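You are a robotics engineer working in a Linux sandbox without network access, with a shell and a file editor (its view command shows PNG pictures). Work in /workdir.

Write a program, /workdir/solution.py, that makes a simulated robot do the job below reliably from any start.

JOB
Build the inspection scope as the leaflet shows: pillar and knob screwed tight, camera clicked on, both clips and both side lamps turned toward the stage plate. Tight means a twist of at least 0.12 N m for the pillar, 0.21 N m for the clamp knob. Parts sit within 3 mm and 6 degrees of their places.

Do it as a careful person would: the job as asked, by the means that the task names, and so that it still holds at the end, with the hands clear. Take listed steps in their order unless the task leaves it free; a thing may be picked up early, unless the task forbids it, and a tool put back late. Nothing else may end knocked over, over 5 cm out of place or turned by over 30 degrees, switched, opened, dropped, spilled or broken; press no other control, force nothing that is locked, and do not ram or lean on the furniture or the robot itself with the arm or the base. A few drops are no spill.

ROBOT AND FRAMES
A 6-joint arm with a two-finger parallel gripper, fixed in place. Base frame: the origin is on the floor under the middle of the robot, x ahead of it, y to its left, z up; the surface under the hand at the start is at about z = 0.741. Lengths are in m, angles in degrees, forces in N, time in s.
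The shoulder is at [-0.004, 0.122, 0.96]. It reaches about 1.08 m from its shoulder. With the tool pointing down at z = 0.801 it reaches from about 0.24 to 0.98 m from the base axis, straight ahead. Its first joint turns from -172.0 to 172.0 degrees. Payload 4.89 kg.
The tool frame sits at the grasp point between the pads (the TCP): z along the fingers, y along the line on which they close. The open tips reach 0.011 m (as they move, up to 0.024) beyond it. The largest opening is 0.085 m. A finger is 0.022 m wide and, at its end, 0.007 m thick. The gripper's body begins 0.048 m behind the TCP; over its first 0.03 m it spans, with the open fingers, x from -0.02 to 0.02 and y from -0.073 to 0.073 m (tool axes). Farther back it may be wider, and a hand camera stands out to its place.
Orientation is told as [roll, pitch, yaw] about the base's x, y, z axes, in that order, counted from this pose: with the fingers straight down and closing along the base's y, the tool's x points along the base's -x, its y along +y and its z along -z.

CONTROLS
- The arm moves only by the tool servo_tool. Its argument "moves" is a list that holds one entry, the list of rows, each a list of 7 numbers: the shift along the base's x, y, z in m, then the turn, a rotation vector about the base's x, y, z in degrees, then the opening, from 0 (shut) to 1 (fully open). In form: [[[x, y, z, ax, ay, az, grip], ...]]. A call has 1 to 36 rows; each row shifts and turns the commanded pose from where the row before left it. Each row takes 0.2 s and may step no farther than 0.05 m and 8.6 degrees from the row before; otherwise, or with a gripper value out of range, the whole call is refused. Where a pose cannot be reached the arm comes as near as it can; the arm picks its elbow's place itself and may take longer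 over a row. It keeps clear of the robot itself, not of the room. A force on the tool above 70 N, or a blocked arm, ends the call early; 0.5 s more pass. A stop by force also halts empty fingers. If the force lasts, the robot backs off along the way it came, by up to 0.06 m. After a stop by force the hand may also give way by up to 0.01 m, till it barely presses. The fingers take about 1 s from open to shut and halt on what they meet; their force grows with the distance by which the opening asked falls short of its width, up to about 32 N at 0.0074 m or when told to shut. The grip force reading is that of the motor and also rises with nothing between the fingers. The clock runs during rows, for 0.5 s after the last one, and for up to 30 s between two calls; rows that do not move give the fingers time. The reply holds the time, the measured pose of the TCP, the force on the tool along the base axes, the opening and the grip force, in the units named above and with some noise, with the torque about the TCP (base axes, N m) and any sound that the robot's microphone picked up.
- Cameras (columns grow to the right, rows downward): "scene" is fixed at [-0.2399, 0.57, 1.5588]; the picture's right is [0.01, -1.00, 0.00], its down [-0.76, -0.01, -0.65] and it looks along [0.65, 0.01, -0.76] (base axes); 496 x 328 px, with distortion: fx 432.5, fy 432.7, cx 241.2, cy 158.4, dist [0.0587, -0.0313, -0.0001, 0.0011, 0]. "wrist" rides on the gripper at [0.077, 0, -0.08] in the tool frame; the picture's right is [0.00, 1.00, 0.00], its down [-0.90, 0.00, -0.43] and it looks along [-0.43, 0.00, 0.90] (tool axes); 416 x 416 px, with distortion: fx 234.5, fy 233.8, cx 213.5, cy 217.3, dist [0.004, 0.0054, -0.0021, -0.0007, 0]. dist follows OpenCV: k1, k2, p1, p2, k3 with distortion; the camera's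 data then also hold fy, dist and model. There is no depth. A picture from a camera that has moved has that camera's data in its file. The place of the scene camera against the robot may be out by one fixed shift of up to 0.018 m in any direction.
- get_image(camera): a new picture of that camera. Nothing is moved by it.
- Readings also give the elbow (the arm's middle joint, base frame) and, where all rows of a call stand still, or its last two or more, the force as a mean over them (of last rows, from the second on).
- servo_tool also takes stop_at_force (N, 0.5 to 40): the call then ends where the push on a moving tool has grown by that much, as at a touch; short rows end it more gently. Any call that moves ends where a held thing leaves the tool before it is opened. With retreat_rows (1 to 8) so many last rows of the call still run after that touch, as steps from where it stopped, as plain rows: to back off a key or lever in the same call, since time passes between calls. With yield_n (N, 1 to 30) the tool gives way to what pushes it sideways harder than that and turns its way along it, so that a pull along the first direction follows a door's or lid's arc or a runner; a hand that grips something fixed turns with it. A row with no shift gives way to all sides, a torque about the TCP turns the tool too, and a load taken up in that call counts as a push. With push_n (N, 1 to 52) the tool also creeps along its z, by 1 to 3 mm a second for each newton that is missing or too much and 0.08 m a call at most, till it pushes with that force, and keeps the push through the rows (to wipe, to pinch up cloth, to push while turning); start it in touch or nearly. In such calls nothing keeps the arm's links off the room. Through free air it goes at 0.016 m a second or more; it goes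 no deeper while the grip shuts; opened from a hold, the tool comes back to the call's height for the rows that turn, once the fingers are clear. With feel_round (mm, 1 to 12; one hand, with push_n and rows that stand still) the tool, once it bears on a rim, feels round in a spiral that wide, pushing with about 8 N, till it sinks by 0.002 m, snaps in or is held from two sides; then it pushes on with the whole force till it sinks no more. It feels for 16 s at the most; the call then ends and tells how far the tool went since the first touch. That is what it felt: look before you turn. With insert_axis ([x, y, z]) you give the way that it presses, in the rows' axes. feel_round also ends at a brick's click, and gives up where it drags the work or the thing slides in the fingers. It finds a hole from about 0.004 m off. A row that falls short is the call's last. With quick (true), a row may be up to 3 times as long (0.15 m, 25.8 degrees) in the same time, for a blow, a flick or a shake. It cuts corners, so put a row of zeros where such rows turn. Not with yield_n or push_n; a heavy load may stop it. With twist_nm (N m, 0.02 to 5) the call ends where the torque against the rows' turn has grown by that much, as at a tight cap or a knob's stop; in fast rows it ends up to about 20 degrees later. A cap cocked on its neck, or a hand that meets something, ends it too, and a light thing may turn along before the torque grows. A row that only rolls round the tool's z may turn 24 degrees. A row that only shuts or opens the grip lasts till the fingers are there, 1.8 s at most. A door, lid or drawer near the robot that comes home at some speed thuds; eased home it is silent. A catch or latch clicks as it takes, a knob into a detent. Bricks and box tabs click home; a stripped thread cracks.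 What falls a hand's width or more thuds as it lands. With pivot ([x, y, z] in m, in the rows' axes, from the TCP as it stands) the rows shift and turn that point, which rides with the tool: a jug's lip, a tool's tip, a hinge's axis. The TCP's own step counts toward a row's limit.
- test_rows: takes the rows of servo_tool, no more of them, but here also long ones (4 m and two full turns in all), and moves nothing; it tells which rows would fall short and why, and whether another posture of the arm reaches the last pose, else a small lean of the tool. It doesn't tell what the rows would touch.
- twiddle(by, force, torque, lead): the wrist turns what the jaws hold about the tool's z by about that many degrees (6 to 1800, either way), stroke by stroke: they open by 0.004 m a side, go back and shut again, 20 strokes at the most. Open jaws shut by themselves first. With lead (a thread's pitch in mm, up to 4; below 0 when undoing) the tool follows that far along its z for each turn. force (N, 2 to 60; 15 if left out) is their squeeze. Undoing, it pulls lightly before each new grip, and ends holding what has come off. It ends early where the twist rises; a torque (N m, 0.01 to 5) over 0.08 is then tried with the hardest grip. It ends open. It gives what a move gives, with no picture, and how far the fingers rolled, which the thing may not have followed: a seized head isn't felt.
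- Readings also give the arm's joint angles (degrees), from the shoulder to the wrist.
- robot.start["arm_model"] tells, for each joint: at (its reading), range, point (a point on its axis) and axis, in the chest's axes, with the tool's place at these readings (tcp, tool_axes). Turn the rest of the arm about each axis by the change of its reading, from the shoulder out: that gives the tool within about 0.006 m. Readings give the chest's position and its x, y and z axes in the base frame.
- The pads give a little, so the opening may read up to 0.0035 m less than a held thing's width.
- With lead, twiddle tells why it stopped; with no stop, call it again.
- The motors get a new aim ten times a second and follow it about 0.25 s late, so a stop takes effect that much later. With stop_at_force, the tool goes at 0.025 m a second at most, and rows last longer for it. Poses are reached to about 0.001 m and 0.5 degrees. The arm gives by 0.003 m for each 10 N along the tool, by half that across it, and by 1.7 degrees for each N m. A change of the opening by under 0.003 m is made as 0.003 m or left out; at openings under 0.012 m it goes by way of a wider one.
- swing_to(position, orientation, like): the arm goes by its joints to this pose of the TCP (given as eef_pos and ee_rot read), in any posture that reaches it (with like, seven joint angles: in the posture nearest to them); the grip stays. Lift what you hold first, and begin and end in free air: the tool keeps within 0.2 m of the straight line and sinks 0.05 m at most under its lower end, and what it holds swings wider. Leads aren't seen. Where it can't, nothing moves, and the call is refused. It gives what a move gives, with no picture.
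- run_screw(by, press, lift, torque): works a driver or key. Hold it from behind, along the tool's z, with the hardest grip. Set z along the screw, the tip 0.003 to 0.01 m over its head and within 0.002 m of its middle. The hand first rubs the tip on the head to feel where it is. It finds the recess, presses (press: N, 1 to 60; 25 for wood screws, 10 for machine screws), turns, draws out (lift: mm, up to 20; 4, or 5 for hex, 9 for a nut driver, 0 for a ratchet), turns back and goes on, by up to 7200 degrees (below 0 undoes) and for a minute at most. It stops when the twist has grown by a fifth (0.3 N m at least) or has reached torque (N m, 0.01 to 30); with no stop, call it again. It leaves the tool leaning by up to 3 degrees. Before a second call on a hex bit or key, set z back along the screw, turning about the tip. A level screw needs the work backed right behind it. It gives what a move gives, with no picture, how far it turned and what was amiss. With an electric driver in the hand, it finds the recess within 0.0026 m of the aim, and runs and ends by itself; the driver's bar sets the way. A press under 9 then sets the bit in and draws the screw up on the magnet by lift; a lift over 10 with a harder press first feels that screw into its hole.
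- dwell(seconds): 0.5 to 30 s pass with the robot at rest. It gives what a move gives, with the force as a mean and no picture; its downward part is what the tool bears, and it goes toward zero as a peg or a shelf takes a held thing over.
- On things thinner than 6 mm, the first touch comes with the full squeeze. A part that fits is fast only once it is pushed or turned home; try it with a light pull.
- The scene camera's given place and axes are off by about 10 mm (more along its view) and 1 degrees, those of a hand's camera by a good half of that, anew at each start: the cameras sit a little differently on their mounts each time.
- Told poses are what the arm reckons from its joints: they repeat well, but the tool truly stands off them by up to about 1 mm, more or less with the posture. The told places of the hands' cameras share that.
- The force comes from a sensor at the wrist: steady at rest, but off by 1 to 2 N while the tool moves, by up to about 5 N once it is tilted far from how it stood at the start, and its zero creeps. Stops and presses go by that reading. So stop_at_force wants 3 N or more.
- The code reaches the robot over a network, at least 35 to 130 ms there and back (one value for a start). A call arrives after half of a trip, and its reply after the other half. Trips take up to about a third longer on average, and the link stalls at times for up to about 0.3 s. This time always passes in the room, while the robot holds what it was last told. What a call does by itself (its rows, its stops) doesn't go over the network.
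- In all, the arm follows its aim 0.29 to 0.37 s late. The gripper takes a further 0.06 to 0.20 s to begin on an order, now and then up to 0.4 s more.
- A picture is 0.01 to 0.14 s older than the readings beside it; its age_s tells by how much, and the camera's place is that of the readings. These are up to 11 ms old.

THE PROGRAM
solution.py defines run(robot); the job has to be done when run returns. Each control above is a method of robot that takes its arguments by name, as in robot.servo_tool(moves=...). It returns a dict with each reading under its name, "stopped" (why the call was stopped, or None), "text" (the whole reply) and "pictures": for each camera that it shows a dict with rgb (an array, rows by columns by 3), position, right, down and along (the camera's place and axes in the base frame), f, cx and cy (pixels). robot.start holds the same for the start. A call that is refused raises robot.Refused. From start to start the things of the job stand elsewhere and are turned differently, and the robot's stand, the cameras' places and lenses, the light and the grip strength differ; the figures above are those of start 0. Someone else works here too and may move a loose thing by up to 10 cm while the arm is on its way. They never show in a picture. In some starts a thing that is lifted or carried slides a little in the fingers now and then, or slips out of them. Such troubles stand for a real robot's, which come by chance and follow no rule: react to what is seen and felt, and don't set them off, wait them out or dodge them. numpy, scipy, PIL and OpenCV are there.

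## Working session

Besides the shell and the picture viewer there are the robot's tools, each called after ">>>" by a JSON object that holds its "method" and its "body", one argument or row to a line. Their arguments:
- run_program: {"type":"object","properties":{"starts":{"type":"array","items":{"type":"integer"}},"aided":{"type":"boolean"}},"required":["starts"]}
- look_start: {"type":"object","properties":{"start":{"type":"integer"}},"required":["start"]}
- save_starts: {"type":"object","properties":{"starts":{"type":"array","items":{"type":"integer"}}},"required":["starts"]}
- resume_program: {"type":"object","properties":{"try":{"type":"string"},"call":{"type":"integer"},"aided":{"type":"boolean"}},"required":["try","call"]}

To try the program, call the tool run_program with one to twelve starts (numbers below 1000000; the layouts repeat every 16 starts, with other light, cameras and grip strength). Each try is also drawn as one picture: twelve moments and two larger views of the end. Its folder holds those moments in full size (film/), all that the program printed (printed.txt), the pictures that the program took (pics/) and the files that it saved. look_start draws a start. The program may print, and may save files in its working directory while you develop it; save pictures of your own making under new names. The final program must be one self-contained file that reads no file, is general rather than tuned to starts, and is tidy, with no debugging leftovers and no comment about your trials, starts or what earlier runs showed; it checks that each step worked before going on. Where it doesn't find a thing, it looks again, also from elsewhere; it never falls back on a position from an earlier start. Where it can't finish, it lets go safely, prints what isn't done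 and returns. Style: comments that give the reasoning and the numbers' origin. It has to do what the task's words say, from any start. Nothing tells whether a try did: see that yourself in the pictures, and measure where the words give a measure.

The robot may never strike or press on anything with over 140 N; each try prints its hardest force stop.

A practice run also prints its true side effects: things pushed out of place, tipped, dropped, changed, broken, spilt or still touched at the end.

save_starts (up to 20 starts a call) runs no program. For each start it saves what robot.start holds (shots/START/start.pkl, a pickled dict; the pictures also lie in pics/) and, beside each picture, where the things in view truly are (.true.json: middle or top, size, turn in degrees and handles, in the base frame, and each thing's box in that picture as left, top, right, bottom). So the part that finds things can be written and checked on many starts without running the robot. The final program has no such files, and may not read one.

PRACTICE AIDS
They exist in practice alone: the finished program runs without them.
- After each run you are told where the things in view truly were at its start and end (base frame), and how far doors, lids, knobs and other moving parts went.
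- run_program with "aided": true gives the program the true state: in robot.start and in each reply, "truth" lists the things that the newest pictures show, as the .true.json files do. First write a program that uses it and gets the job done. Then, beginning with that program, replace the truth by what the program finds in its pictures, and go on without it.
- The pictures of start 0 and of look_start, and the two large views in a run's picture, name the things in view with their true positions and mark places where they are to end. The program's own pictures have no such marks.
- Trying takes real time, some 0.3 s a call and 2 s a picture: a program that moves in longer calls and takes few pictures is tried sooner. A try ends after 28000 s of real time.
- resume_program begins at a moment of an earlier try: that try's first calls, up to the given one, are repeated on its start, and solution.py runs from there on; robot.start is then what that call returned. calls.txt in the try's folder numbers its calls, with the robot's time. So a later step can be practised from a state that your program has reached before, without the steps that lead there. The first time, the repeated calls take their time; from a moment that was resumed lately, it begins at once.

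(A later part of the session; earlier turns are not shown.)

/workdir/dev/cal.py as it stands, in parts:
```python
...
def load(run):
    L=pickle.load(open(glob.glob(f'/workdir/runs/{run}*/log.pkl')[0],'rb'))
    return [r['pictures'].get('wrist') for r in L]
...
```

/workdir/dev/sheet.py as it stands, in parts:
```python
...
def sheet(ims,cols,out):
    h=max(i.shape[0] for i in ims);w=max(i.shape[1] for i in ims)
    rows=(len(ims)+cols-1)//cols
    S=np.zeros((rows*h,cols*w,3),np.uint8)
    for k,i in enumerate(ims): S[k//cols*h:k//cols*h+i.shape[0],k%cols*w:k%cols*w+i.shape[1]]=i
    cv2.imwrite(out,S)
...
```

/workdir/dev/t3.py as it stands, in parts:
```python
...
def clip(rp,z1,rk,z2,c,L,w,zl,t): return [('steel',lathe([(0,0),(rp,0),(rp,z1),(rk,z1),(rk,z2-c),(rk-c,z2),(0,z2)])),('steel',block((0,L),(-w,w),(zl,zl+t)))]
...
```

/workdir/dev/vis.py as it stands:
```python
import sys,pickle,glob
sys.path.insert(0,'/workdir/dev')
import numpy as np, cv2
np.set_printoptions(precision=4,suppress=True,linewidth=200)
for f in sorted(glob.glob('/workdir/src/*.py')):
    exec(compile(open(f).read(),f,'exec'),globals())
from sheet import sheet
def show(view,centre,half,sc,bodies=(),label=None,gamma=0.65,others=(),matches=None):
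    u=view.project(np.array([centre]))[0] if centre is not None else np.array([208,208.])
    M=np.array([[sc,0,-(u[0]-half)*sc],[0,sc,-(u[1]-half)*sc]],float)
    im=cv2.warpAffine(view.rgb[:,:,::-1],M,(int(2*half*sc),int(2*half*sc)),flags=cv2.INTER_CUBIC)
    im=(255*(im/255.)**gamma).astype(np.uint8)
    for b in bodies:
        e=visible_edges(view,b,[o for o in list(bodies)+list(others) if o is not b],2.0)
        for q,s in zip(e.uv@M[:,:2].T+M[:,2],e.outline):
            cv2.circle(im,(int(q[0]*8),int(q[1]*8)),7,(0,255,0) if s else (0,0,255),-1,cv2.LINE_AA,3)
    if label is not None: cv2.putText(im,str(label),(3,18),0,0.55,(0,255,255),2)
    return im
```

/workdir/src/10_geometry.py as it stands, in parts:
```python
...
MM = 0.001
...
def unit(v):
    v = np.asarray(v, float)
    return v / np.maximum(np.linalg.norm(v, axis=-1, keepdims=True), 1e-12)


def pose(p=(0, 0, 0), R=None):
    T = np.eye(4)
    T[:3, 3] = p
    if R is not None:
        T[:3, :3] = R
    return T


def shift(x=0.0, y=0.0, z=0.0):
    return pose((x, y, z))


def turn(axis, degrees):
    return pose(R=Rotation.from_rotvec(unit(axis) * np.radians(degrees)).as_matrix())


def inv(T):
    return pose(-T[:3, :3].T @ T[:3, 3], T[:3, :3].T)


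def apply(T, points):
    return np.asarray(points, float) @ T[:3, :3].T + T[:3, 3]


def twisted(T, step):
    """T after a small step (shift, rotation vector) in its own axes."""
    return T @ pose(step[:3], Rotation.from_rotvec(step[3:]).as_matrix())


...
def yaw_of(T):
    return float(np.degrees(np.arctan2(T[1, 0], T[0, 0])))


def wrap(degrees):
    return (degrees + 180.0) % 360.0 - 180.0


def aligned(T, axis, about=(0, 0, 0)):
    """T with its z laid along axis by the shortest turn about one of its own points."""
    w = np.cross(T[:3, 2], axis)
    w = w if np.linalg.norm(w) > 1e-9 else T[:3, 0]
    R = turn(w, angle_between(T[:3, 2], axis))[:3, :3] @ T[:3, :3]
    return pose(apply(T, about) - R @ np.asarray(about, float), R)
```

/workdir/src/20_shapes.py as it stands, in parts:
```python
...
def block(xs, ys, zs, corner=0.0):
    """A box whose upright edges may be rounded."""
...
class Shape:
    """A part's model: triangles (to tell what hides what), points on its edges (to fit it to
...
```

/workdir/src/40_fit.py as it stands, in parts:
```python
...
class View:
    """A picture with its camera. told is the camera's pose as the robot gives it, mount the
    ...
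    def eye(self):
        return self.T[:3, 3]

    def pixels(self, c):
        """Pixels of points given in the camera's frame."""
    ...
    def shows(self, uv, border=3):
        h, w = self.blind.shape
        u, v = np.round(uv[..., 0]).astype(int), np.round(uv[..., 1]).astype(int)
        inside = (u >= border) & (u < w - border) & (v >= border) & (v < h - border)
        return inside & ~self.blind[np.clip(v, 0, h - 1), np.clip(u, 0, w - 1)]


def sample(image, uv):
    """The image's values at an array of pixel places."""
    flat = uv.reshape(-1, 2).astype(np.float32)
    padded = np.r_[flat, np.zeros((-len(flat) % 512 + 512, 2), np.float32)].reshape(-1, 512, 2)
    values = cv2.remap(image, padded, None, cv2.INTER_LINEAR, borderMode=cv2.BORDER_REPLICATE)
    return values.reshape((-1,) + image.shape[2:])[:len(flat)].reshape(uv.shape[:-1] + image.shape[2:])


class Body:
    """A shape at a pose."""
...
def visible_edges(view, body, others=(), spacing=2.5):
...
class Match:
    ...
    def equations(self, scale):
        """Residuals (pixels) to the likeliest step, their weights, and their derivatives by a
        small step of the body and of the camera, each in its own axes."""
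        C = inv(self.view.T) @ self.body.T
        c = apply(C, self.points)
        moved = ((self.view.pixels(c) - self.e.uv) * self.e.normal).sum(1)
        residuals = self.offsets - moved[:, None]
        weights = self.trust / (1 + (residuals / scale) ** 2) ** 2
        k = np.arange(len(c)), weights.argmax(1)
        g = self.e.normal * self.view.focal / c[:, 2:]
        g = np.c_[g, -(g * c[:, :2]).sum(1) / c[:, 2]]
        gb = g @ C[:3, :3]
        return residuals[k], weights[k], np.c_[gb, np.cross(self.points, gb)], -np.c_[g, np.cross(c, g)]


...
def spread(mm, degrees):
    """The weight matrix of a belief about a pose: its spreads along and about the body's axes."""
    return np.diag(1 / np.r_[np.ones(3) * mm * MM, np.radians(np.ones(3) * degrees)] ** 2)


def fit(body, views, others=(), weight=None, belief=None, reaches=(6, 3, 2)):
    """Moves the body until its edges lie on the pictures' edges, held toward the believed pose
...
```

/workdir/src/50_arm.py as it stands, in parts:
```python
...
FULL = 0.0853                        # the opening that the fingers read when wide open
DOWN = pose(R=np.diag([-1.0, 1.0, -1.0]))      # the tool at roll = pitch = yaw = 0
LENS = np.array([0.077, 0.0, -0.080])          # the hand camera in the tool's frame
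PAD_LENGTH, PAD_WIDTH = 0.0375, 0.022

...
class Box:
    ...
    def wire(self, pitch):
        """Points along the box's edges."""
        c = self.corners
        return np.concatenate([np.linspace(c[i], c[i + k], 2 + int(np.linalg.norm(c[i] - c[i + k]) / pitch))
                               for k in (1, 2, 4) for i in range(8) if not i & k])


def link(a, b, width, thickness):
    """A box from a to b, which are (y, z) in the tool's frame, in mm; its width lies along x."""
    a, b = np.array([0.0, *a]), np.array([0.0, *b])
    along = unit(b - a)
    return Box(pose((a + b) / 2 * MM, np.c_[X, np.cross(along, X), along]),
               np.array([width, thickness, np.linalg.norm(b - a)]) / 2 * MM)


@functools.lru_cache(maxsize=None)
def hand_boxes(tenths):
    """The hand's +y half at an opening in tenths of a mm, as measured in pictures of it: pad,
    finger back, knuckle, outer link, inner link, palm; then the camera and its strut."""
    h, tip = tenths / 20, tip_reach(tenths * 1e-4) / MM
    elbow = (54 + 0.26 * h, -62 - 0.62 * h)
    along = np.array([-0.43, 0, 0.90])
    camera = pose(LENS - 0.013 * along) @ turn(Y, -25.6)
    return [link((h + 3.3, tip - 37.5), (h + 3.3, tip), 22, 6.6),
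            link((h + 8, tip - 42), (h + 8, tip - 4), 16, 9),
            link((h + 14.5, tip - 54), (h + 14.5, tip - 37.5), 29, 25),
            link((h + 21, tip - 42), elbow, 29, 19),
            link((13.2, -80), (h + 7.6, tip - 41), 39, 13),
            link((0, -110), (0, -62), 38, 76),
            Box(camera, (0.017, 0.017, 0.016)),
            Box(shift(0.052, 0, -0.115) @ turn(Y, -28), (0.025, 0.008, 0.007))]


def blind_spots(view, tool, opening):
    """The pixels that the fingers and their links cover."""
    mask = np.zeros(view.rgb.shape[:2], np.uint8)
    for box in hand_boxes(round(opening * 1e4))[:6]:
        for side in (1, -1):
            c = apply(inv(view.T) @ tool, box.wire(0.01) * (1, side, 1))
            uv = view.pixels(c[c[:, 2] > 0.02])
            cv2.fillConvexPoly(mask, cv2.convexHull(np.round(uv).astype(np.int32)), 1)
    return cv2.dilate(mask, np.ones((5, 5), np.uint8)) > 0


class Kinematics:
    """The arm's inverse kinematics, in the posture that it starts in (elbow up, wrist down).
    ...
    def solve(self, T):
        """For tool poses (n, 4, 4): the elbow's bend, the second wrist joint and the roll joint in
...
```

View /workdir/v/a.png

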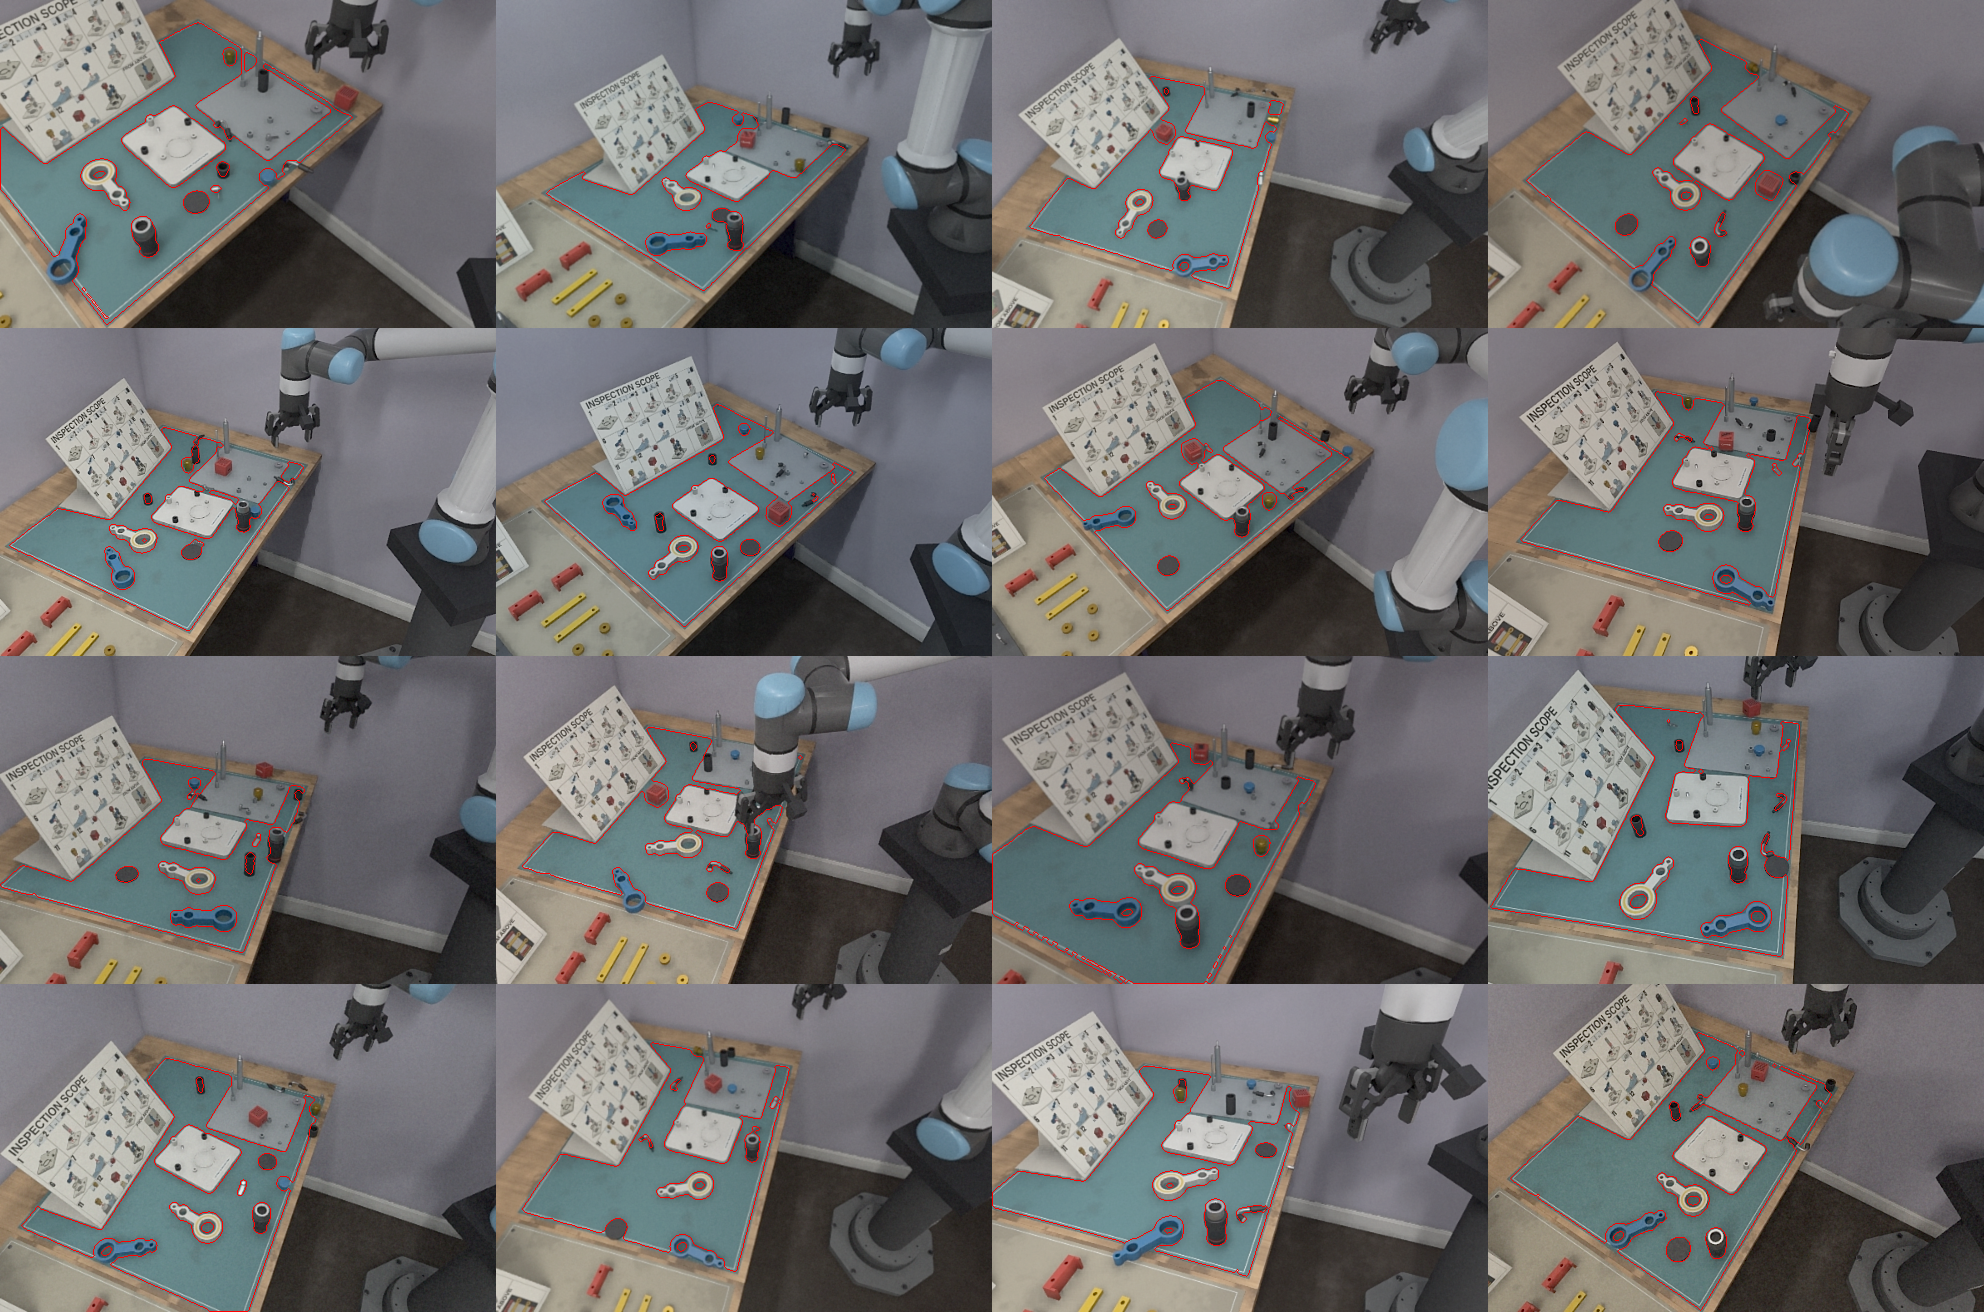

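```bash
cd /workdir; cat > dev/t7.py <<'E'
exec(open('/workdir/dev/cal.py').read())
MAT=np.array([0.774,0.636])
def find_mat(v,foot):
    pitch=0.005
    xs=np.arange(-1.4,1.4,pitch)
    W=np.stack([*np.meshgrid(xs,xs),np.full((len(xs),)*2,0.742)],-1)
    c=apply(inv(v.T),W);uv=v.pixels(c);seen=v.shows(uv)&(c[...,2]>0.1)
    r,g,b=np.moveaxis(sample(cv2.GaussianBlur(v.smooth,(0,0),1),uv)+4,-1,0)
    a,c=np.log(g/r),np.log(b/g)
    m=(a>0.12)&(abs(c)<0.25)&seen
    a0,c0=np.median(a[m]),np.median(c[m])
    vote=(((abs(a-a0)<0.45*a0)&(abs(c-c0)<0.09)&seen)*1.0-((a<a0-0.5)&seen)).astype(np.float32)
    best=[]
    mid=(len(xs)/2,)*2
    for yaw in np.arange(0,180,1.0):
        M=cv2.getRotationMatrix2D(mid,yaw,1)
        s=cv2.blur(cv2.warpAffine(vote,M,vote.shape),tuple(np.round(MAT/pitch).astype(int)))
        _,top,_,at=cv2.minMaxLoc(s)
        best.append((top,yaw,*(cv2.invertAffineTransform(M)@[*at,1]*pitch-1.4)))
    top,yaw,x,y=max(best)
    T=shift(x,y,0.742)@turn(Z,yaw)
    return T if T[:3,1]@(T[:3,3]-foot)>0 else T@turn(Z,180)
mat=Shape([('teal',block((-387,387),(-318,318),(-3,0)))],pitch=8)
def board(w,h,lean):
    return Shape([('white',apply(turn(X,-lean),block((-w/2,w/2),(0,2),(0,h))))],pitch=6)
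leaf=board(421,297,26)
ims=[];out={}
import time
for k in range(16):
    s=pickle.load(open(f'shots/{k}/start.pkl','rb'));v=View(s['pictures']['scene'])
    t=time.time();T=find_mat(v,np.array([.06,0,0]));t=time.time()-t
    out[k]=T
    best=[]
    for dx in (-.06,0,.06):
      for dy in (-.04,0,.04):
        b=Body(leaf,T@shift(-0.022+dx,0.153+dy,0));q=fit(b,[v],weight=spread((50,50,1),(.5,.5,10)),reaches=(14,8,4,2));best.append((q,dx,dy,b))
    q,_,_,b=max(best)
    D=inv(T)@b.T
    print(k,T[:2,3],yaw_of(T),'foot in mat',apply(inv(T),[.06,0,.742])[:2],'leaf',D[:3,3],round(yaw_of(D),1),round(q,2))
    im=(255*(v.rgb[:,:,::-1]/255.)**0.7).astype(np.uint8)
    for bb in (Body(mat,T),b):
        for u in visible_edges(v,bb).uv: cv2.circle(im,tuple(np.round(u).astype(int)),0,(0,0,255))
    ims.append(im)
sheet([ims[i] for i in (0,3,9,11,12,14)],3,'v/a.png')
E
python dev/t7.py
```

```text
0 [0.5621 0.7672] -45.00000000000002 foot in mat [ 0.1874 -0.8976] leaf [-0.0753  0.1431  0.0022] 2.9 0.61
1 [0.5207 0.5536] -44.0 foot in mat [ 0.0532 -0.7183] leaf [-0.0254  0.1353  0.001 ] 9.3 0.65
2 [0.5781 0.7138] -44.0 foot in mat [ 0.1232 -0.8733] leaf [0.0024 0.1597 0.0001] -9.7 0.79
3 [0.6152 0.601 ] -45.00000000000002 foot in mat [ 0.0324 -0.8176] leaf [0.0671 0.1636 0.0006] 2.4 0.74
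4 [0.5148 0.6914] -44.0 foot in mat [ 0.1532 -0.8133] leaf [0.0401 0.147  0.0002] 9.1 0.71
5 [0.4738 0.6859] -45.00000000000002 foot in mat [ 0.1924 -0.7776] leaf [0.0219 0.1674 0.0005] -3.5 0.79
6 [0.6435 0.6152] -45.00000000000002 foot in mat [ 0.0224 -0.8476] leaf [-0.0852  0.1735  0.001 ] 3.9 0.76
7 [ 0.805 -0.025] -90.00000000000003 foot in mat [-0.025 -0.745] leaf [-0.0171  0.1532 -0.0002] -0.4 0.74
8 [0.5621 0.7601] -45.00000000000002 foot in mat [ 0.1824 -0.8926] leaf [-0.0871  0.1426 -0.0004] -4.4 0.74
9 [0.6083 0.6011] -44.0 foot in mat [ 0.0232 -0.8133] leaf [-0.0244  0.1651  0.0007] -2.1 0.7
10 [0.5692 0.7531] -45.00000000000002 foot in mat [ 0.1724 -0.8926] leaf [0.071  0.1326 0.0019] -0.4 0.73
11 [0.4607 0.6673] -46.0 foot in mat [ 0.2017 -0.7518] leaf [-0.0757  0.1178  0.0003] -1.1 0.68
12 [0.6116 0.6894] -45.00000000000002 foot in mat [ 0.0974 -0.8776] leaf [-0.1003  0.1213  0.002 ] 3.1 0.82
13 [0.5502 0.6921] -44.0 foot in mat [ 0.1282 -0.8383] leaf [ 0.0237  0.1113 -0.    ] 0.6 0.69
14 [0.5792 0.6501] -44.0 foot in mat [ 0.0782 -0.8283] leaf [-0.035   0.1465  0.0008] 5.0 0.75
15 [0.4844 0.7389] -45.00000000000002 foot in mat [ 0.2224 -0.8226] leaf [0.037  0.1462 0.0003] 3.6 0.48
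```

View /workdir/v/a.png

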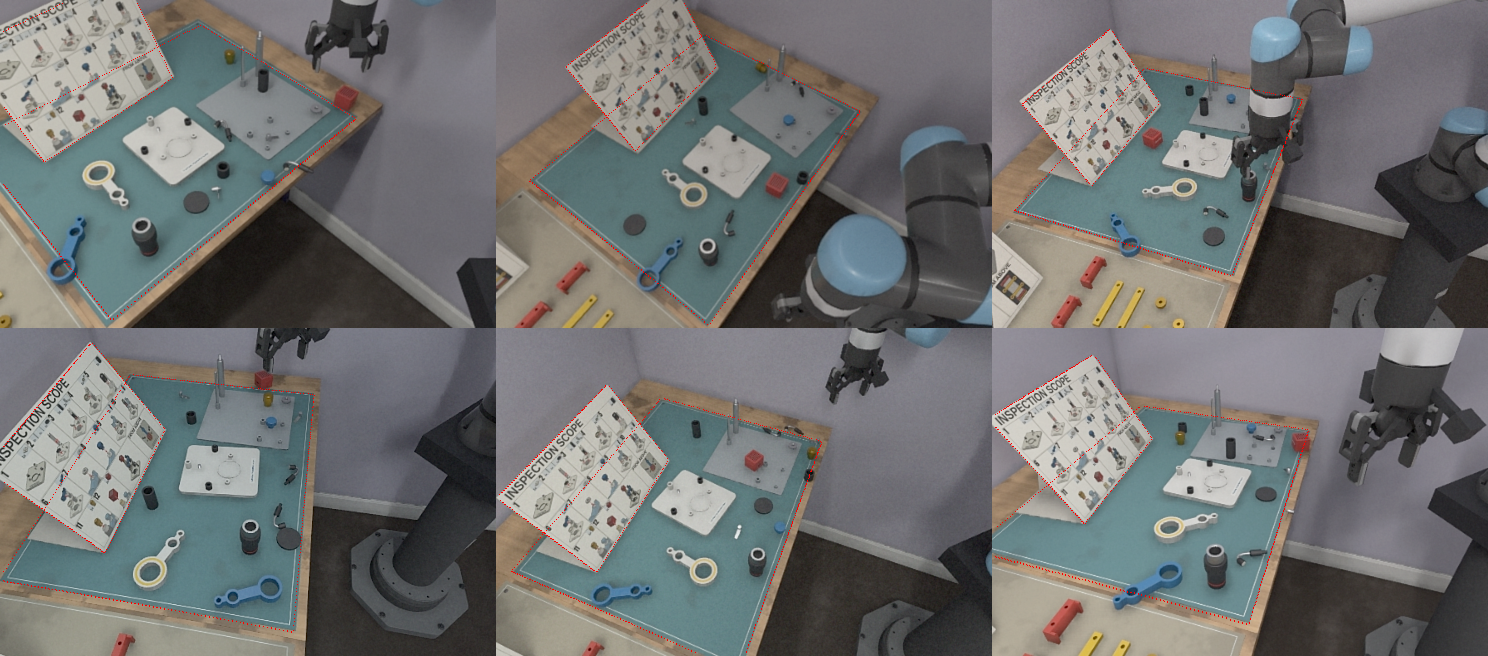

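```bash
cd /workdir; python - <<'E'
import re
s=open('src/10_geometry.py').read()
s=s.replace('''def inv(T):''','''def moved(T, by):
    """T shifted along the base's axes."""
    return pose(T[:3, 3] + by, T[:3, :3])


def inv(T):''')
s=s.replace('''def twisted(T, step):''','''def spread_out(poses, points):
    """The points at each of several poses."""
    return points @ poses[:, :3, :3].transpose(0, 2, 1) + poses[:, None, :3, 3]


def poses_of(positions, rotations):
    T = np.tile(np.eye(4), (len(positions), 1, 1))
    T[:, :3, 3], T[:, :3, :3] = positions, rotations
    return T


def turn_between(A, B):
    """The angle in degrees between the orientations of poses."""
    return np.degrees(np.arccos(np.clip(((A[..., :3, :3] * B[..., :3, :3]).sum((-1, -2)) - 1) / 2, -1, 1)))


def twisted(T, step):''')
open('src/10_geometry.py','w').write(s)
s=open('src/40_fit.py').read()
s=s.replace("moved = ((self","shifted = ((self").replace("self.offsets - moved[:, None]","self.offsets - shifted[:, None]")
open('src/40_fit.py','w').write(s)
s=open('src/50_arm.py').read()
s=s.replace('''LENS = np.array([0.077, 0.0, -0.080])          # the hand camera in the tool's frame
''','''LENS = shift(0.077, 0, -0.080) @ turn(Y, -25.54) @ turn(Z, 90)      # the hand camera, in the tool's frame
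''')
s=s.replace('''    along = np.array([-0.43, 0, 0.90])
    camera = pose(LENS - 0.013 * along) @ turn(Y, -25.6)
''','').replace("Box(camera, (0.017","Box(LENS @ shift(z=-0.013), (0.017")
s=s.replace('''

def link(a, b''','''
    def shell(self, pitch):
        """Points on the box's faces."""
        axes = [np.linspace(-h, h, 2 + int(2 * h / pitch)) for h in self.half]
        grid = np.stack(np.meshgrid(*axes), -1).reshape(-1, 3)
        return apply(self.T, grid[(np.abs(grid) > self.half - 1e-9).any(1)])


def link(a, b''')
s=s.replace('''def blind_spots''','''@functools.lru_cache(maxsize=None)
def hand_points(millimetres):
    """Points on the fingers, and on the rest of the hand, at an opening."""
    boxes = hand_boxes(10 * millimetres)
    fingers = np.concatenate([p for b in boxes[:2] for p in (b.wire(3 * MM), b.shell(7 * MM))])
    rest = np.concatenate([b.shell(8 * MM) for b in boxes[2:6]])
    camera = np.concatenate([b.shell(8 * MM) for b in boxes[6:]])
    return np.r_[fingers, fingers * (1, -1, 1)], np.r_[rest, rest * (1, -1, 1), camera]


def blind_spots''')
s+='''
    def coordinates(self, T):
        """A pose as azimuth, radius, height, lean (two numbers) and spin. Going straight in these
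        goes round the robot, and the spin is counted so that the roll joint never has to wrap."""
        x, y, _ = T[:3, 3] - self.foot
        azimuth = np.arctan2(y, x)
        local = turn(Z, -np.degrees(azimuth)) @ T
        upright = aligned(local, -Z)
        lean = Rotation.from_matrix(local[:3, :3] @ upright[:3, :3].T).as_rotvec()
        roll = self.solve(T[None])[2][0]
        spin = wrap(yaw_of(upright @ DOWN) + roll) - roll
        return np.array([azimuth, np.hypot(x, y), T[2, 3], lean[0], lean[1], np.radians(spin)])

    def poses(self, c):
        about = Rotation.from_rotvec
        R = about(c[:, :1] * Z) * about(np.c_[c[:, 3:5], 0 * c[:, 0]]) * about(c[:, 5:] * Z)
        p = np.c_[self.foot[:2] + c[:, 1:2] * np.c_[np.cos(c[:, 0]), np.sin(c[:, 0])], c[:, 2]]
        return poses_of(p, R.as_matrix() @ DOWN[:3, :3])

    def strain(self, T, terrain):
        """0 for easy poses, more near the arm's limits, and infinite where it can't go or where a
        link would touch the room, the hand camera or the fingers."""
        bend, swing, roll, balls, radii = self.solve(T)
        gap = terrain.link_gap(balls)
        hand = spread_out(T, np.array([LENS[:3, 3], (0, 0.05, -0.06), (0, -0.05, -0.06), (0, 0, 0)]))
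        own = (np.linalg.norm(hand[:, :, None] - balls[:, None, :20], axis=3) - radii[:20]).min((1, 2))
        sideways = np.abs(swing - 90)
        possible = (bend > 14) & (bend < 150) & (sideways < 66) & (np.abs(roll) < 170) & (gap > 0) & (own > 0.045)
        near = (np.maximum(35 - bend, 0) / 15 + np.maximum(sideways - 45, 0) / 15
                + np.maximum(np.abs(roll) - 155, 0) / 15 + np.maximum(0.02 - gap, 0) / 0.02)
        return np.where(possible, near, np.inf)
'''
open('src/50_arm.py','w').write(s)
E
cat > src/55_terrain.py <<'E'


# ---------------------------------------------------------------- what is in the way

class Terrain:
    """The height of all that stands on the bench, on a millimetre grid in the mat's frame, and the
    same with everything grown by margins. What is clear of it stays clear when lifted straight up."""
    LOW, SIZE = np.array([-0.62, -0.46]), (900, 1200)
    MARGINS = (1, 3, 7, 15, 25)

    def __init__(self, mat, bodies):
        self.back = inv(mat)
        tri = np.concatenate([apply(self.back @ b.T, b.shape.triangles) for b in bodies])
        tri = tri[np.cross(tri[:, 1] - tri[:, 0], tri[:, 2] - tri[:, 0])[:, 2] > 1e-10]
        tops = tri[:, :, 2].max(1)
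        cells = np.round((tri[:, :, :2] - self.LOW) / MM * 16).astype(np.int32)
        height = np.full(self.SIZE, -MAT_THICKNESS, np.float32)
        for i in np.argsort(tops):
            cv2.fillConvexPoly(height, cells[i], float(tops[i]), shift=4)
        self.maps = {0: height}
        for margin in range(1, self.MARGINS[-1] + 1):       # crosses and squares by turns grow it roundly
            height = cv2.dilate(height, cv2.getStructuringElement((cv2.MORPH_RECT, cv2.MORPH_CROSS)[margin % 2], (3, 3)))
            if margin in self.MARGINS:
                self.maps[margin] = height
        # The lowest place for the middle of a link: a ball of 46 mm, and 12 mm to spare.
        r2 = 0.058 ** 2 - ((np.indices((23, 23)) - 11) ** 2).sum(0) * (5 * MM) ** 2
        self.for_links = ndimage.grey_dilation(self.maps[3][::5, ::5], footprint=r2 > 0,
                                               structure=np.sqrt(np.maximum(r2, 0)), mode="nearest")

    def _above(self, points, heights, pitch):
        p = apply(self.back, points)
        column = np.clip((p[..., 0] - self.LOW[0]) / pitch + 0.5, 0, heights.shape[1] - 1).astype(int)
        row = np.clip((p[..., 1] - self.LOW[1]) / pitch + 0.5, 0, heights.shape[0] - 1).astype(int)
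        return p[..., 2] - heights[row, column]

    def above(self, points, margin=0):
        """How high points are over what lies within margin mm of them."""
        return self._above(points, self.maps[margin], MM)

    def link_gap(self, balls):
        return self._above(balls, self.for_links, 5 * MM).min(-1)

    def clears(self, T, points, margin, height):
        """For each pose, whether its points keep margin mm to the side and height mm over everything."""
        return self.above(spread_out(T, points), margin).min(1) > height * MM

    def in_sight(self, eye, target, near):
        """Whether nothing stands between the eye and the last stretch, near, before the target."""
        way = np.linalg.norm(eye - target)
        return bool(self.above(target + unit(eye - target) * np.arange(near, way, 3 * MM)[:, None]).min(initial=1) > 0)
E
cat > src/60_motion.py <<'E'


# ---------------------------------------------------------------- moving and looking

class Trouble(Exception):
    """Something did not go as planned; the step at hand has to look again."""


def told_pose(reading):
    return pose(reading["eef_pos"], Rotation.from_euler("xyz", reading["ee_rot"], degrees=True).as_matrix()) @ DOWN


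def orientations():
    """Tool orientations to choose viewpoints from: all spins, leaning by up to 40 degrees."""
    leans = [np.eye(4)] + [turn(turn(Z, a)[:3, 0], lean) for lean in (20, 40) for a in range(0, 360, 45)]
    return np.array([(lean @ turn(Z, spin) @ DOWN)[:3, :3] for lean in leans for spin in range(0, 360, 20)])


class Arm:
    ORIENTATIONS = orientations()

    def __init__(self, robot):
        self.robot, self.reading = robot, robot.start
        self.kinematics = Kinematics(robot.start)
        self.aim = self.tool                  # the commanded pose, from which rows go on
        self.asked = FULL                     # the commanded opening
        self.load = np.zeros((0, 3))          # points of what is held, in the tool's frame
        self.mount = np.eye(4)                # how the hand camera sits, against its told place
        self.offsets = []                     # told camera places against those that follow from the tool's
        self.chance = np.random.default_rng(0)

    @property
    def tool(self):
        return told_pose(self.reading)

    @property
    def opening(self):
        return self.reading["gripper_width"]

    def picture(self):
        """A view from the hand camera. Its told places stand off the tool's by a small fixed shift."""
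        picture = dict(self.robot.get_image(camera="wrist")["pictures"]["wrist"])
        self.offsets.append(picture["position"] - (self.tool @ LENS)[:3, 3])
        picture["position"] = picture["position"] - np.median(self.offsets, axis=0)
        view = View(picture, self.mount)
        view.tool, view.opening = view.told @ inv(LENS), self.opening
        view.blind = blind_spots(view, view.tool, view.opening)
        return view

    def took(self, reading):
        """Notes the reply of a control that leaves the tool at a place of its own finding."""
        self.reading = reading
        self.aim = self.tool
        return reading

    def follow(self, poses, rest=0, **options):
        """Sends the tool through poses, one a row, and then rests for some rows. Gives the reason
        for an early stop, or None."""
        poses = list(poses)
        poses += (poses[-1:] or [self.aim]) * rest
        grip = float(np.clip(self.asked / FULL, 0, 1))
        size = -(-len(poses) // -(-len(poses) // 36))       # even shares, 36 rows at the most
        for first in range(0, len(poses), size):
            rows = []
            for T in poses[first:first + size]:
                spin = Rotation.from_matrix(T[:3, :3] @ self.aim[:3, :3].T).as_rotvec(degrees=True)
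                rows.append([*map(float, T[:3, 3] - self.aim[:3, 3]), *map(float, spin), grip])
                self.aim = T
            self.reading = self.robot.servo_tool(moves=[rows], **options)
            if self.reading["stopped"]:
                self.aim = self.tool
                return self.reading["stopped"]
        return None

    def line(self, goal, step=0.015, rest=0, **options):
        """Goes straight to a pose, step metres a row."""
        start, way = self.aim, goal[:3, 3] - self.aim[:3, 3]
        spin = Rotation.from_matrix(goal[:3, :3] @ start[:3, :3].T).as_rotvec()
        rows = max(1, int(np.ceil(max(np.linalg.norm(way) / step, np.linalg.norm(spin) / min(0.14, step / 0.15)))))
        t = np.arange(1, rows + 1)[:, None] / rows
        return self.follow(poses_of(start[:3, 3] + t * way, Rotation.from_rotvec(t * spin).as_matrix() @ start[:3, :3]),
                           rest, **options)

    def grip(self, opening, rest=1):
        self.asked = min(opening, FULL)
        return self.follow([], 1 + rest)

    def _legs(self, a, b):
        """Lists of corners for ways from a to b, the plainest first: straight; up, over and down,
        drawn in toward the robot where the reach asks for it; then ways by chance."""
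        yield [a, b]
        for draw_in in (0, 0.04, 0.1, 0.2):
            for rise in (0, 0.02, 0.05, 0.09, 0.14, 0.2, 0.28):
                a2, b2 = a.copy(), b.copy()
                for c in (a2, b2):
                    c[1:3] = min(c[1], max(a[1], b[1]) - draw_in), max(a[2], b[2]) + rise
                yield [a, a2, b2, b]
        for _ in range(500):
            up = np.array([0, 0, 1.0, 0, 0, 0])
            a2, b2 = (c + up * self.chance.uniform(0, 0.2) for c in (a, b))
            vias = [c + (d - c) * self.chance.uniform(0, 0.6, 6) + self.chance.normal(0, (0.1, 0.06, 0.03, 0.2, 0.2, 0.2))
                    for c, d in ((a2, b2), (b2, a2))]
            for c in vias:
                c[2] = max(c[2], self.chance.uniform(0.9, 1.15))
            yield [a, a2, *vias, b2, b]

    def _rows(self, corners, step, degrees):
        """Poses along the legs, easing in and out so that the lagging arm does not cut the corners."""
        rows = []
        for a, b in zip(corners, corners[1:]):
            probe = self.kinematics.poses(np.linspace(a, b, 11))
            size = 10 * max(np.linalg.norm(np.diff(probe[:, :3, 3], axis=0), axis=1).max() / step,
                            turn_between(probe[1:], probe[:-1]).max() / degrees)
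            if size > 1e-3:
                t = np.linspace(0, 1, 3 + int(1.5 * size))[1:, None]
                rows.append(a + (b - a) * (t - 0.5 * np.sin(2 * np.pi * t) / (2 * np.pi)))
        return self.kinematics.poses(np.concatenate(rows or [corners[-1][None]]))

    def _passable(self, corners, terrain, points):
        T = self._rows(corners, 0.018, 6)
        ends = self.kinematics.poses(np.array([corners[0], corners[-1]]))
        away = np.min([np.linalg.norm(T[:, :2, 3] - e[:2, 3], axis=1) + 0.15 * np.radians(turn_between(T, e))
                       for e in ends], axis=0)
        possible = np.isfinite(self.kinematics.strain(T, terrain))
        leaving = np.linalg.norm(T[:, :3, 3] - ends[0, :3, 3], axis=1) + away < 0.02      # it may start at a limit
        if not (possible | leaving).all() or np.abs(np.diff(self.kinematics.solve(T)[2])).max(initial=0) > 30:
            return False
        # The margin grows with the way from either end; only sideways travel needs one.
        level = np.searchsorted(terrain.MARGINS, 0.3 * away / MM)
        return all(terrain.clears(T[(level == k) & ~leaving], points, margin, margin).all()
                   for k, margin in enumerate((0,) + terrain.MARGINS))

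    def route(self, goal, terrain):
        """Rows that take the hand and its load to a pose, clear of everything; None if none are found."""
        fingers, rest = hand_points(round(self.opening / MM))
        points = np.r_[fingers[::3], rest[::2], self.load]
        for corners in self._legs(self.kinematics.coordinates(self.aim), self.kinematics.coordinates(goal)):
            if self._passable(corners, terrain, points):
                return self._rows(corners, 0.046, 8.2)
        return None

    def travel(self, goal, terrain):
        rows = self.route(goal, terrain)
        if rows is None:
            raise Trouble("no free way for the arm")
        stop = self.follow(rows, rest=2)
        if stop:
            raise Trouble(stop)
        if np.linalg.norm(self.tool[:3, 3] - goal[:3, 3]) > 5 * MM or turn_between(self.tool, goal) > 3:
            self.aim = self.tool
            raise Trouble("the arm fell short")

    def look(self, target, distance, terrain, like=None, where=(0.0, -0.2), apart=(), size=0.03):
        """Takes a view of a target from about a distance, the tool oriented about like a given pose.
        where: the target's place in the picture (tangents right and down); apart: views to
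        differ from; size: the target's radius, within which nothing counts as hiding it."""
        like = self.aim if like is None else like
        R = np.r_[like[None, :3, :3], self.ORIENTATIONS]
        options = [(ray, further, cost + 4 * (further - 1)) for further in (1, 1.25, 1.6, 2.1)
                   for ray, cost in ((where, 0), ((0.45, -0.3), 0.7), ((-0.45, -0.3), 0.7), ((0, -0.6), 0.7), ((0, 0.1), 0.7))]
        sights = np.concatenate([R @ LENS[:3, :3] @ unit([*ray, 1]) for ray, _, _ in options])
        further, cost = (np.repeat([o[k] for o in options], len(R)) for k in (1, 2))
        R = np.tile(R, (len(options), 1, 1))
        eyes = target - sights * (distance * further)[:, None]
        T = poses_of(eyes - R @ LENS[:3, 3], R)
        cost = cost + turn_between(T, like) / 25 + self.kinematics.strain(T, terrain)
        cost += np.maximum(0.5 + sights[:, 2], 0) * 20                    # no flatter than 30 degrees
        for view in apart:
            cost += np.maximum(40 - np.degrees(np.arccos(np.clip(sights @ unit(target - view.eye), -1, 1))), 0) / 5
        points = np.concatenate([*hand_points(round(self.opening / MM)), self.load])[::2]
        tries = 0
        for i in np.argsort(cost)[:np.isfinite(cost).sum()]:
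            if terrain.in_sight(eyes[i], target, size) and terrain.clears(T[i:i + 1], points, 15, 20)[0]:
                if self.route(T[i], terrain) is not None:
                    self.travel(T[i], terrain)
                    return self.picture()
                tries += 1
                if tries > 3:
                    break
        raise Trouble("no place to look from")
E
cat >> src/30_models.py <<'E'

# The workplace, in the frame of the mat's top: x to the right, y to the back.
MAT_SIZE, MAT_THICKNESS, MAT_LEVEL = np.array([0.774, 0.636]), 3 * MM, 0.742
MAT = Shape([("teal", block((-387, 387), (-318, 318), (-3, 0)))], pitch=8)
LEAFLET = Shape([("white", apply(turn(X, -26), block((-210.5, 210.5), (0, 2), (0, 297))))], pitch=6)
LEAFLET_ROOM = Shape([("white", block((-214, 214), (y, 200), (0, min(2.05 * (y + 5), 270)))) for y in range(0, 130, 5)], pitch=40)
SURROUNDINGS = Shape([("wall", block((490, 700), (-700, 700), (0, 1500))),
                      ("other kit", block((-700, -470), (-700, 700), (0, 40)))], pitch=200)
E
cat > dev/collect.py <<'E'

import pickle
def find_mat(v,foot):
    pitch=0.005
    xs=np.arange(-1.4,1.4,pitch)
    W=np.stack([*np.meshgrid(xs,xs),np.full((len(xs),)*2,0.742)],-1)
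    c=apply(inv(v.T),W);uv=v.pixels(c);seen=v.shows(uv)&(c[...,2]>0.1)
    r,g,b=np.moveaxis(sample(cv2.GaussianBlur(v.smooth,(0,0),1),uv)+4,-1,0)
    a,c=np.log(g/r),np.log(b/g)
    m=(a>0.12)&(abs(c)<0.25)&seen
    a0,c0=np.median(a[m]),np.median(c[m])
    vote=(((abs(a-a0)<0.45*a0)&(abs(c-c0)<0.09)&seen)*1.0-((a<a0-0.5)&seen)).astype(np.float32)
    best=[]
    mid=(len(xs)/2,)*2
    for yaw in np.arange(0,180,1.0):
        M=cv2.getRotationMatrix2D(mid,yaw,1)
        s=cv2.blur(cv2.warpAffine(vote,M,vote.shape),tuple(np.round(MAT_SIZE/pitch).astype(int)))
        _,top,_,at=cv2.minMaxLoc(s)
        best.append((top,yaw,*(cv2.invertAffineTransform(M)@[*at,1]*pitch-1.4)))
    top,yaw,x,y=max(best)
    T=shift(x,y,0.742)@turn(Z,yaw)
    return T if T[:3,1]@(T[:3,3]-foot)>0 else T@turn(Z,180)
class Spy:
    def __init__(s,r): s.r=r; s.start=r.start; s.log=[]; s.tag=''; s.last=r.start; s.truth={}
    def servo_tool(s,**k):
        s.last=s.r.servo_tool(**k)
        if s.last['stopped']: print('STOP',s.tag,s.last['stopped'])
        return s.last
    def get_image(s,**k):
        r=s.r.get_image(**k); s.log.append(dict(tag=s.tag,picture=r['pictures']['wrist'],truth=r.get('truth'),last={k:v for k,v in s.last.items() if k not in('pictures','truth')}))
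        for t in r['truth']: s.truth[t['name'],tuple(np.round(t['centre'],2))]=t
        return r
def run(robot):
    robot=Spy(robot); arm=Arm(robot)
    v=View(robot.start['pictures']['scene']); mat=find_mat(v,arm.kinematics.foot)
    best=[]
    for dx in (-.06,0,.06):
      for dy in (-.04,0,.04):
        b=Body(LEAFLET,mat@shift(-0.022+dx,0.153+dy,0));q=fit(b,[v],weight=spread((50,50,1),(.5,.5,10)),reaches=(14,8,4,2));best.append((q,dx,dy,b))
    leaf=max(best)[3].T
    room=[Body(MAT,mat),Body(LEAFLET_ROOM,leaf@shift(0,-0.015,0)),Body(SURROUNDINGS,mat@shift(-0.01,0,0))]
    ter=Terrain(mat,room+[Body(Shape([('x',block((-600,600),(-400,400),(0,160)))],pitch=200),mat)])
    def look(tag,*a,**k):
        robot.tag=tag
        try: return arm.look(*a,**k)
        except Trouble as e: print(tag,e)
    fwd=mat@turn(Z,90)@DOWN
    for j,y in enumerate((-0.24,-0.06,0.10)):
        for x in (0.36,0.13,-0.10,-0.33)[::(1,-1)[j%2]]:
            look('survey',apply(mat,(x,y,0)),0.33,ter,like=fwd,where=(0,-0.25),size=0.2)
    things=list(robot.truth.values())
    def box(t):
        z0,z1=t['foot_top_z'];s=np.array(t['size'])*500
        if t['tilt']>30: s[:2]=s.max()
        if t['name']=='scope base': z1=0.778
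        return Body(Shape([('x',block((-s[0],s[0]),(-s[1],s[1]),(0,z1*1000-742)))],pitch=30),shift(*t['centre'][:2],0.742)@turn(Z,t['yaw']))
    ter=Terrain(mat,room+[box(t) for t in things])
    base=[t for t in things if t['name']=='scope base'][0];c=np.array([*base['centre'][:2],0.756])
    out=np.degrees(np.arctan2(c[1],c[0]-0.06))
    for spin,lean,way in ((0,30,0),(-70,35,-90),(-120,0,0),(0,25,180),(70,35,90),(120,0,0)):
        R=turn(turn(Z,out+way-90)[:3,0],lean)@turn(Z,out+spin)@DOWN
        look('base',c,0.24,ter,like=R,where=(0,-0.25),size=0.05)
    robot.tag='fingers'
    for w in (0.04,0.015,FULL):
        arm.grip(w,2)
        if w<FULL: arm.picture()
    fwd=turn(Z,out)@DOWN
    for t in sorted(things,key=lambda t:np.arctan2(t['centre'][1],t['centre'][0])):
        if t['name'] in ('stage clip','side lamp','top washer','camera adapter') or t['tilt']>2:
            v=look(t['name'],np.array(t['centre']),0.15,ter,like=fwd,where=(-0.4,-0.15))
            if v: look(t['name'],np.array(t['centre']),0.15,ter,where=(0.4,-0.15),apart=[v])
    robot.tag='end'
    arm.line(moved(arm.aim,Z*0.05))
    pickle.dump(dict(log=robot.log,start=robot.start,mat=mat,leaf=leaf,things=things),open('log.pkl','wb'))
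    print(len(robot.log),'pictures',robot.last['time_s'],robot.last['hardest press of base, trunk or arm so far'])
E
cat src/*.py dev/collect.py > solution.py
cat > dev/fake.py <<'E'
import pickle,json,sys,time
exec(open('/workdir/solution.py').read())
class Fake:
    def __init__(s,k):
        s.start=pickle.load(open(f'/workdir/shots/{k}/start.pkl','rb'));s.T=told_pose(s.start);s.g=1;s.t=0
        s.truth=json.load(open(f'/workdir/shots/{k}/pics/000_scene.true.json'))['things']
    def servo_tool(s,moves,**k):
        assert len(moves[0])<=36
        for r in moves[0]:
            assert np.linalg.norm(r[:3])<=0.05 and np.linalg.norm(r[3:6])<=8.6,r
            s.T=pose(s.T[:3,3]+r[:3],Rotation.from_rotvec(r[3:6],degrees=True).as_matrix()@s.T[:3,:3]);s.g=r[6];s.t+=0.2
        s.t+=.6
        return {'stopped':None,'time_s':s.t,'hardest press of base, trunk or arm so far':0,'eef_pos':s.T[:3,3],'ee_rot':Rotation.from_matrix((s.T@DOWN)[:3,:3]).as_euler('xyz',degrees=True),'gripper_width':s.g*FULL}
    def get_image(s,camera):
        C=s.T@LENS;p=dict(s.start['pictures']['wrist'],position=C[:3,3],right=C[:3,0],down=C[:3,1],along=C[:3,2])
        return dict(pictures=dict(wrist=p),truth=s.truth)
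for k in map(int,sys.argv[1:]):
    t=time.time();run(Fake(k));print(k,time.time()-t)
E
cd v; python ../dev/fake.py 0 2 7 3
```

```text
32 pictures 103.0000000000007 0
0 1.4321157932281494
32 pictures 104.00000000000072 0
2 1.6184711456298828
36 pictures 122.4000000000009 0
7 1.7641637325286865
34 pictures 115.20000000000083 0
3 1.6172773838043213
```

>>> {"method": "run_program", "body": {
  "starts": [0,2],
  "aided": true
}}

```text
start 0: the program crashed; ended at 114 s after 66 calls; force stops 0; side effects: none; picture: runs/007_start0/film.png
truly, at the start (base frame, m): scope base middle [0.487, 0.727, 0.76], turned -45.0 degrees; stage plate middle [0.318, 0.658, 0.746], turned 103.0 degrees; stage clip middle [0.341, 0.613, 0.747], turned -172.0 degrees; side lamp middle [0.411, 0.426, 0.749], turned 148.0 degrees; stage clip middle [0.508, 0.482, 0.755], turned -67.0 degrees; side lamp middle [0.532, 0.607, 0.75], turned 100.0 degrees; guide rod middle [0.71, 0.557, 0.813], turned -45.0 degrees; long sleeve middle [0.695, 0.501, 0.777], turned -159.0 degrees; short sleeve middle [0.401, 0.601, 0.757], turned 150.0 degrees; ring lamp middle [0.359, 0.861, 0.751], turned 132.0 degrees; lens arm middle [0.2, 0.905, 0.753], turned -94.0 degrees; top washer middle [0.607, 0.363, 0.757], turned -45.0 degrees; zoom lens middle [0.205, 0.747, 0.789], turned -32.0 degrees; camera adapter middle [0.819, 0.596, 0.762], turned 77.0 degrees; pillar middle [0.755, 0.512, 0.821], turned -45.0 degrees; clamp knob middle [0.378, 0.497, 0.755], turned -176.0 degrees
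truly, at the end (base frame, m): scope base middle [0.487, 0.727, 0.76], turned -45.0 degrees; stage plate middle [0.318, 0.658, 0.746], turned 103.0 degrees; stage clip middle [0.341, 0.613, 0.747], turned -172.0 degrees; side lamp middle [0.411, 0.426, 0.749], turned 148.0 degrees; side lamp middle [0.532, 0.607, 0.75], turned 100.0 degrees; guide rod middle [0.71, 0.557, 0.813], turned -45.0 degrees; short sleeve middle [0.401, 0.601, 0.757], turned 150.0 degrees; ring lamp middle [0.359, 0.861, 0.751], turned 132.0 degrees; lens arm middle [0.2, 0.905, 0.753], turned -94.0 degrees; zoom lens middle [0.205, 0.747, 0.789], turned -32.0 degrees; camera adapter middle [0.819, 0.596, 0.762], turned 77.0 degrees; clamp knob middle [0.378, 0.497, 0.755], turned -176.0 degrees; video camera middle [0.636, 0.284, 0.764], turned 143.0 degrees; parts board middle [0.622, 0.503, 0.755], turned -45.0 degrees; leaflet middle [0.652, 0.964, 0.875], turned -41.0 degrees
Traceback (most recent call last):
  File "solution.py", line 905, in run
    print(len(robot.log),'pictures',robot.last['time_s'],robot.last['hardest press of base, trunk or arm so far'])
                                                         ~~~~~~~~~~^^^^^^^^^^^^^^^^^^^^^^^^^^^^^^^^^^^^^^^^^^^^^^
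KeyError: 'hardest press of base, trunk or arm so far'

start 2: the program crashed; ended at 114 s after 66 calls; force stops 0; side effects: none; picture: runs/007_start2/film.png
truly, at the start (base frame, m): scope base middle [0.511, 0.671, 0.76], turned -45.0 degrees; stage plate middle [0.343, 0.877, 0.746], turned 138.0 degrees; stage clip middle [0.749, 0.32, 0.745], turned 63.0 degrees; side lamp middle [0.691, 0.261, 0.747], turned 104.0 degrees; stage clip middle [0.348, 0.513, 0.75], turned 148.0 degrees; side lamp middle [0.765, 0.386, 0.753], turned 19.0 degrees; guide rod middle [0.745, 0.522, 0.813], turned -45.0 degrees; long sleeve middle [0.623, 0.393, 0.777], turned 114.0 degrees; short sleeve middle [0.898, 0.633, 0.757], turned -20.0 degrees; ring lamp middle [0.424, 0.925, 0.751], turned 42.0 degrees; lens arm middle [0.182, 0.807, 0.753], turned 160.0 degrees; top washer middle [0.642, 0.328, 0.757], turned -45.0 degrees; zoom lens middle [0.411, 0.76, 0.789], turned -79.0 degrees; camera adapter middle [0.552, 0.334, 0.758], turned -45.0 degrees; pillar middle [0.79, 0.477, 0.821], turned -45.0 degrees; clamp knob middle [0.478, 0.389, 0.755], turned 115.0 degrees
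truly, at the end (base frame, m): scope base middle [0.511, 0.671, 0.76], turned -45.0 degrees; stage plate middle [0.343, 0.877, 0.746], turned 138.0 degrees; stage clip middle [0.348, 0.513, 0.75], turned 148.0 degrees; side lamp middle [0.765, 0.386, 0.753], turned 19.0 degrees; guide rod middle [0.745, 0.522, 0.813], turned -45.0 degrees; short sleeve middle [0.898, 0.633, 0.757], turned -20.0 degrees; ring lamp middle [0.424, 0.925, 0.751], turned 42.0 degrees; lens arm middle [0.182, 0.807, 0.753], turned 160.0 degrees; zoom lens middle [0.411, 0.76, 0.789], turned -79.0 degrees; camera adapter middle [0.552, 0.334, 0.758], turned -45.0 degrees; pillar middle [0.79, 0.477, 0.821], turned -45.0 degrees; clamp knob middle [0.478, 0.389, 0.755], turned 115.0 degrees; video camera middle [0.678, 0.724, 0.765], turned 123.0 degrees; parts board middle [0.657, 0.468, 0.755], turned -45.0 degrees
Traceback (most recent call last):
  File "solution.py", line 905, in run
    print(len(robot.log),'pictures',robot.last['time_s'],robot.last['hardest press of base, trunk or arm so far'])
                                                         ~~~~~~~~~~^^^^^^^^^^^^^^^^^^^^^^^^^^^^^^^^^^^^^^^^^^^^^^
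KeyError: 'hardest press of base, trunk or arm so far'
```

```bash
ls /workdir/runs
```

```text
002_start7
003_start7
004_start7
005_start7
006_start2
006_start7
007_start0
007_start2
```

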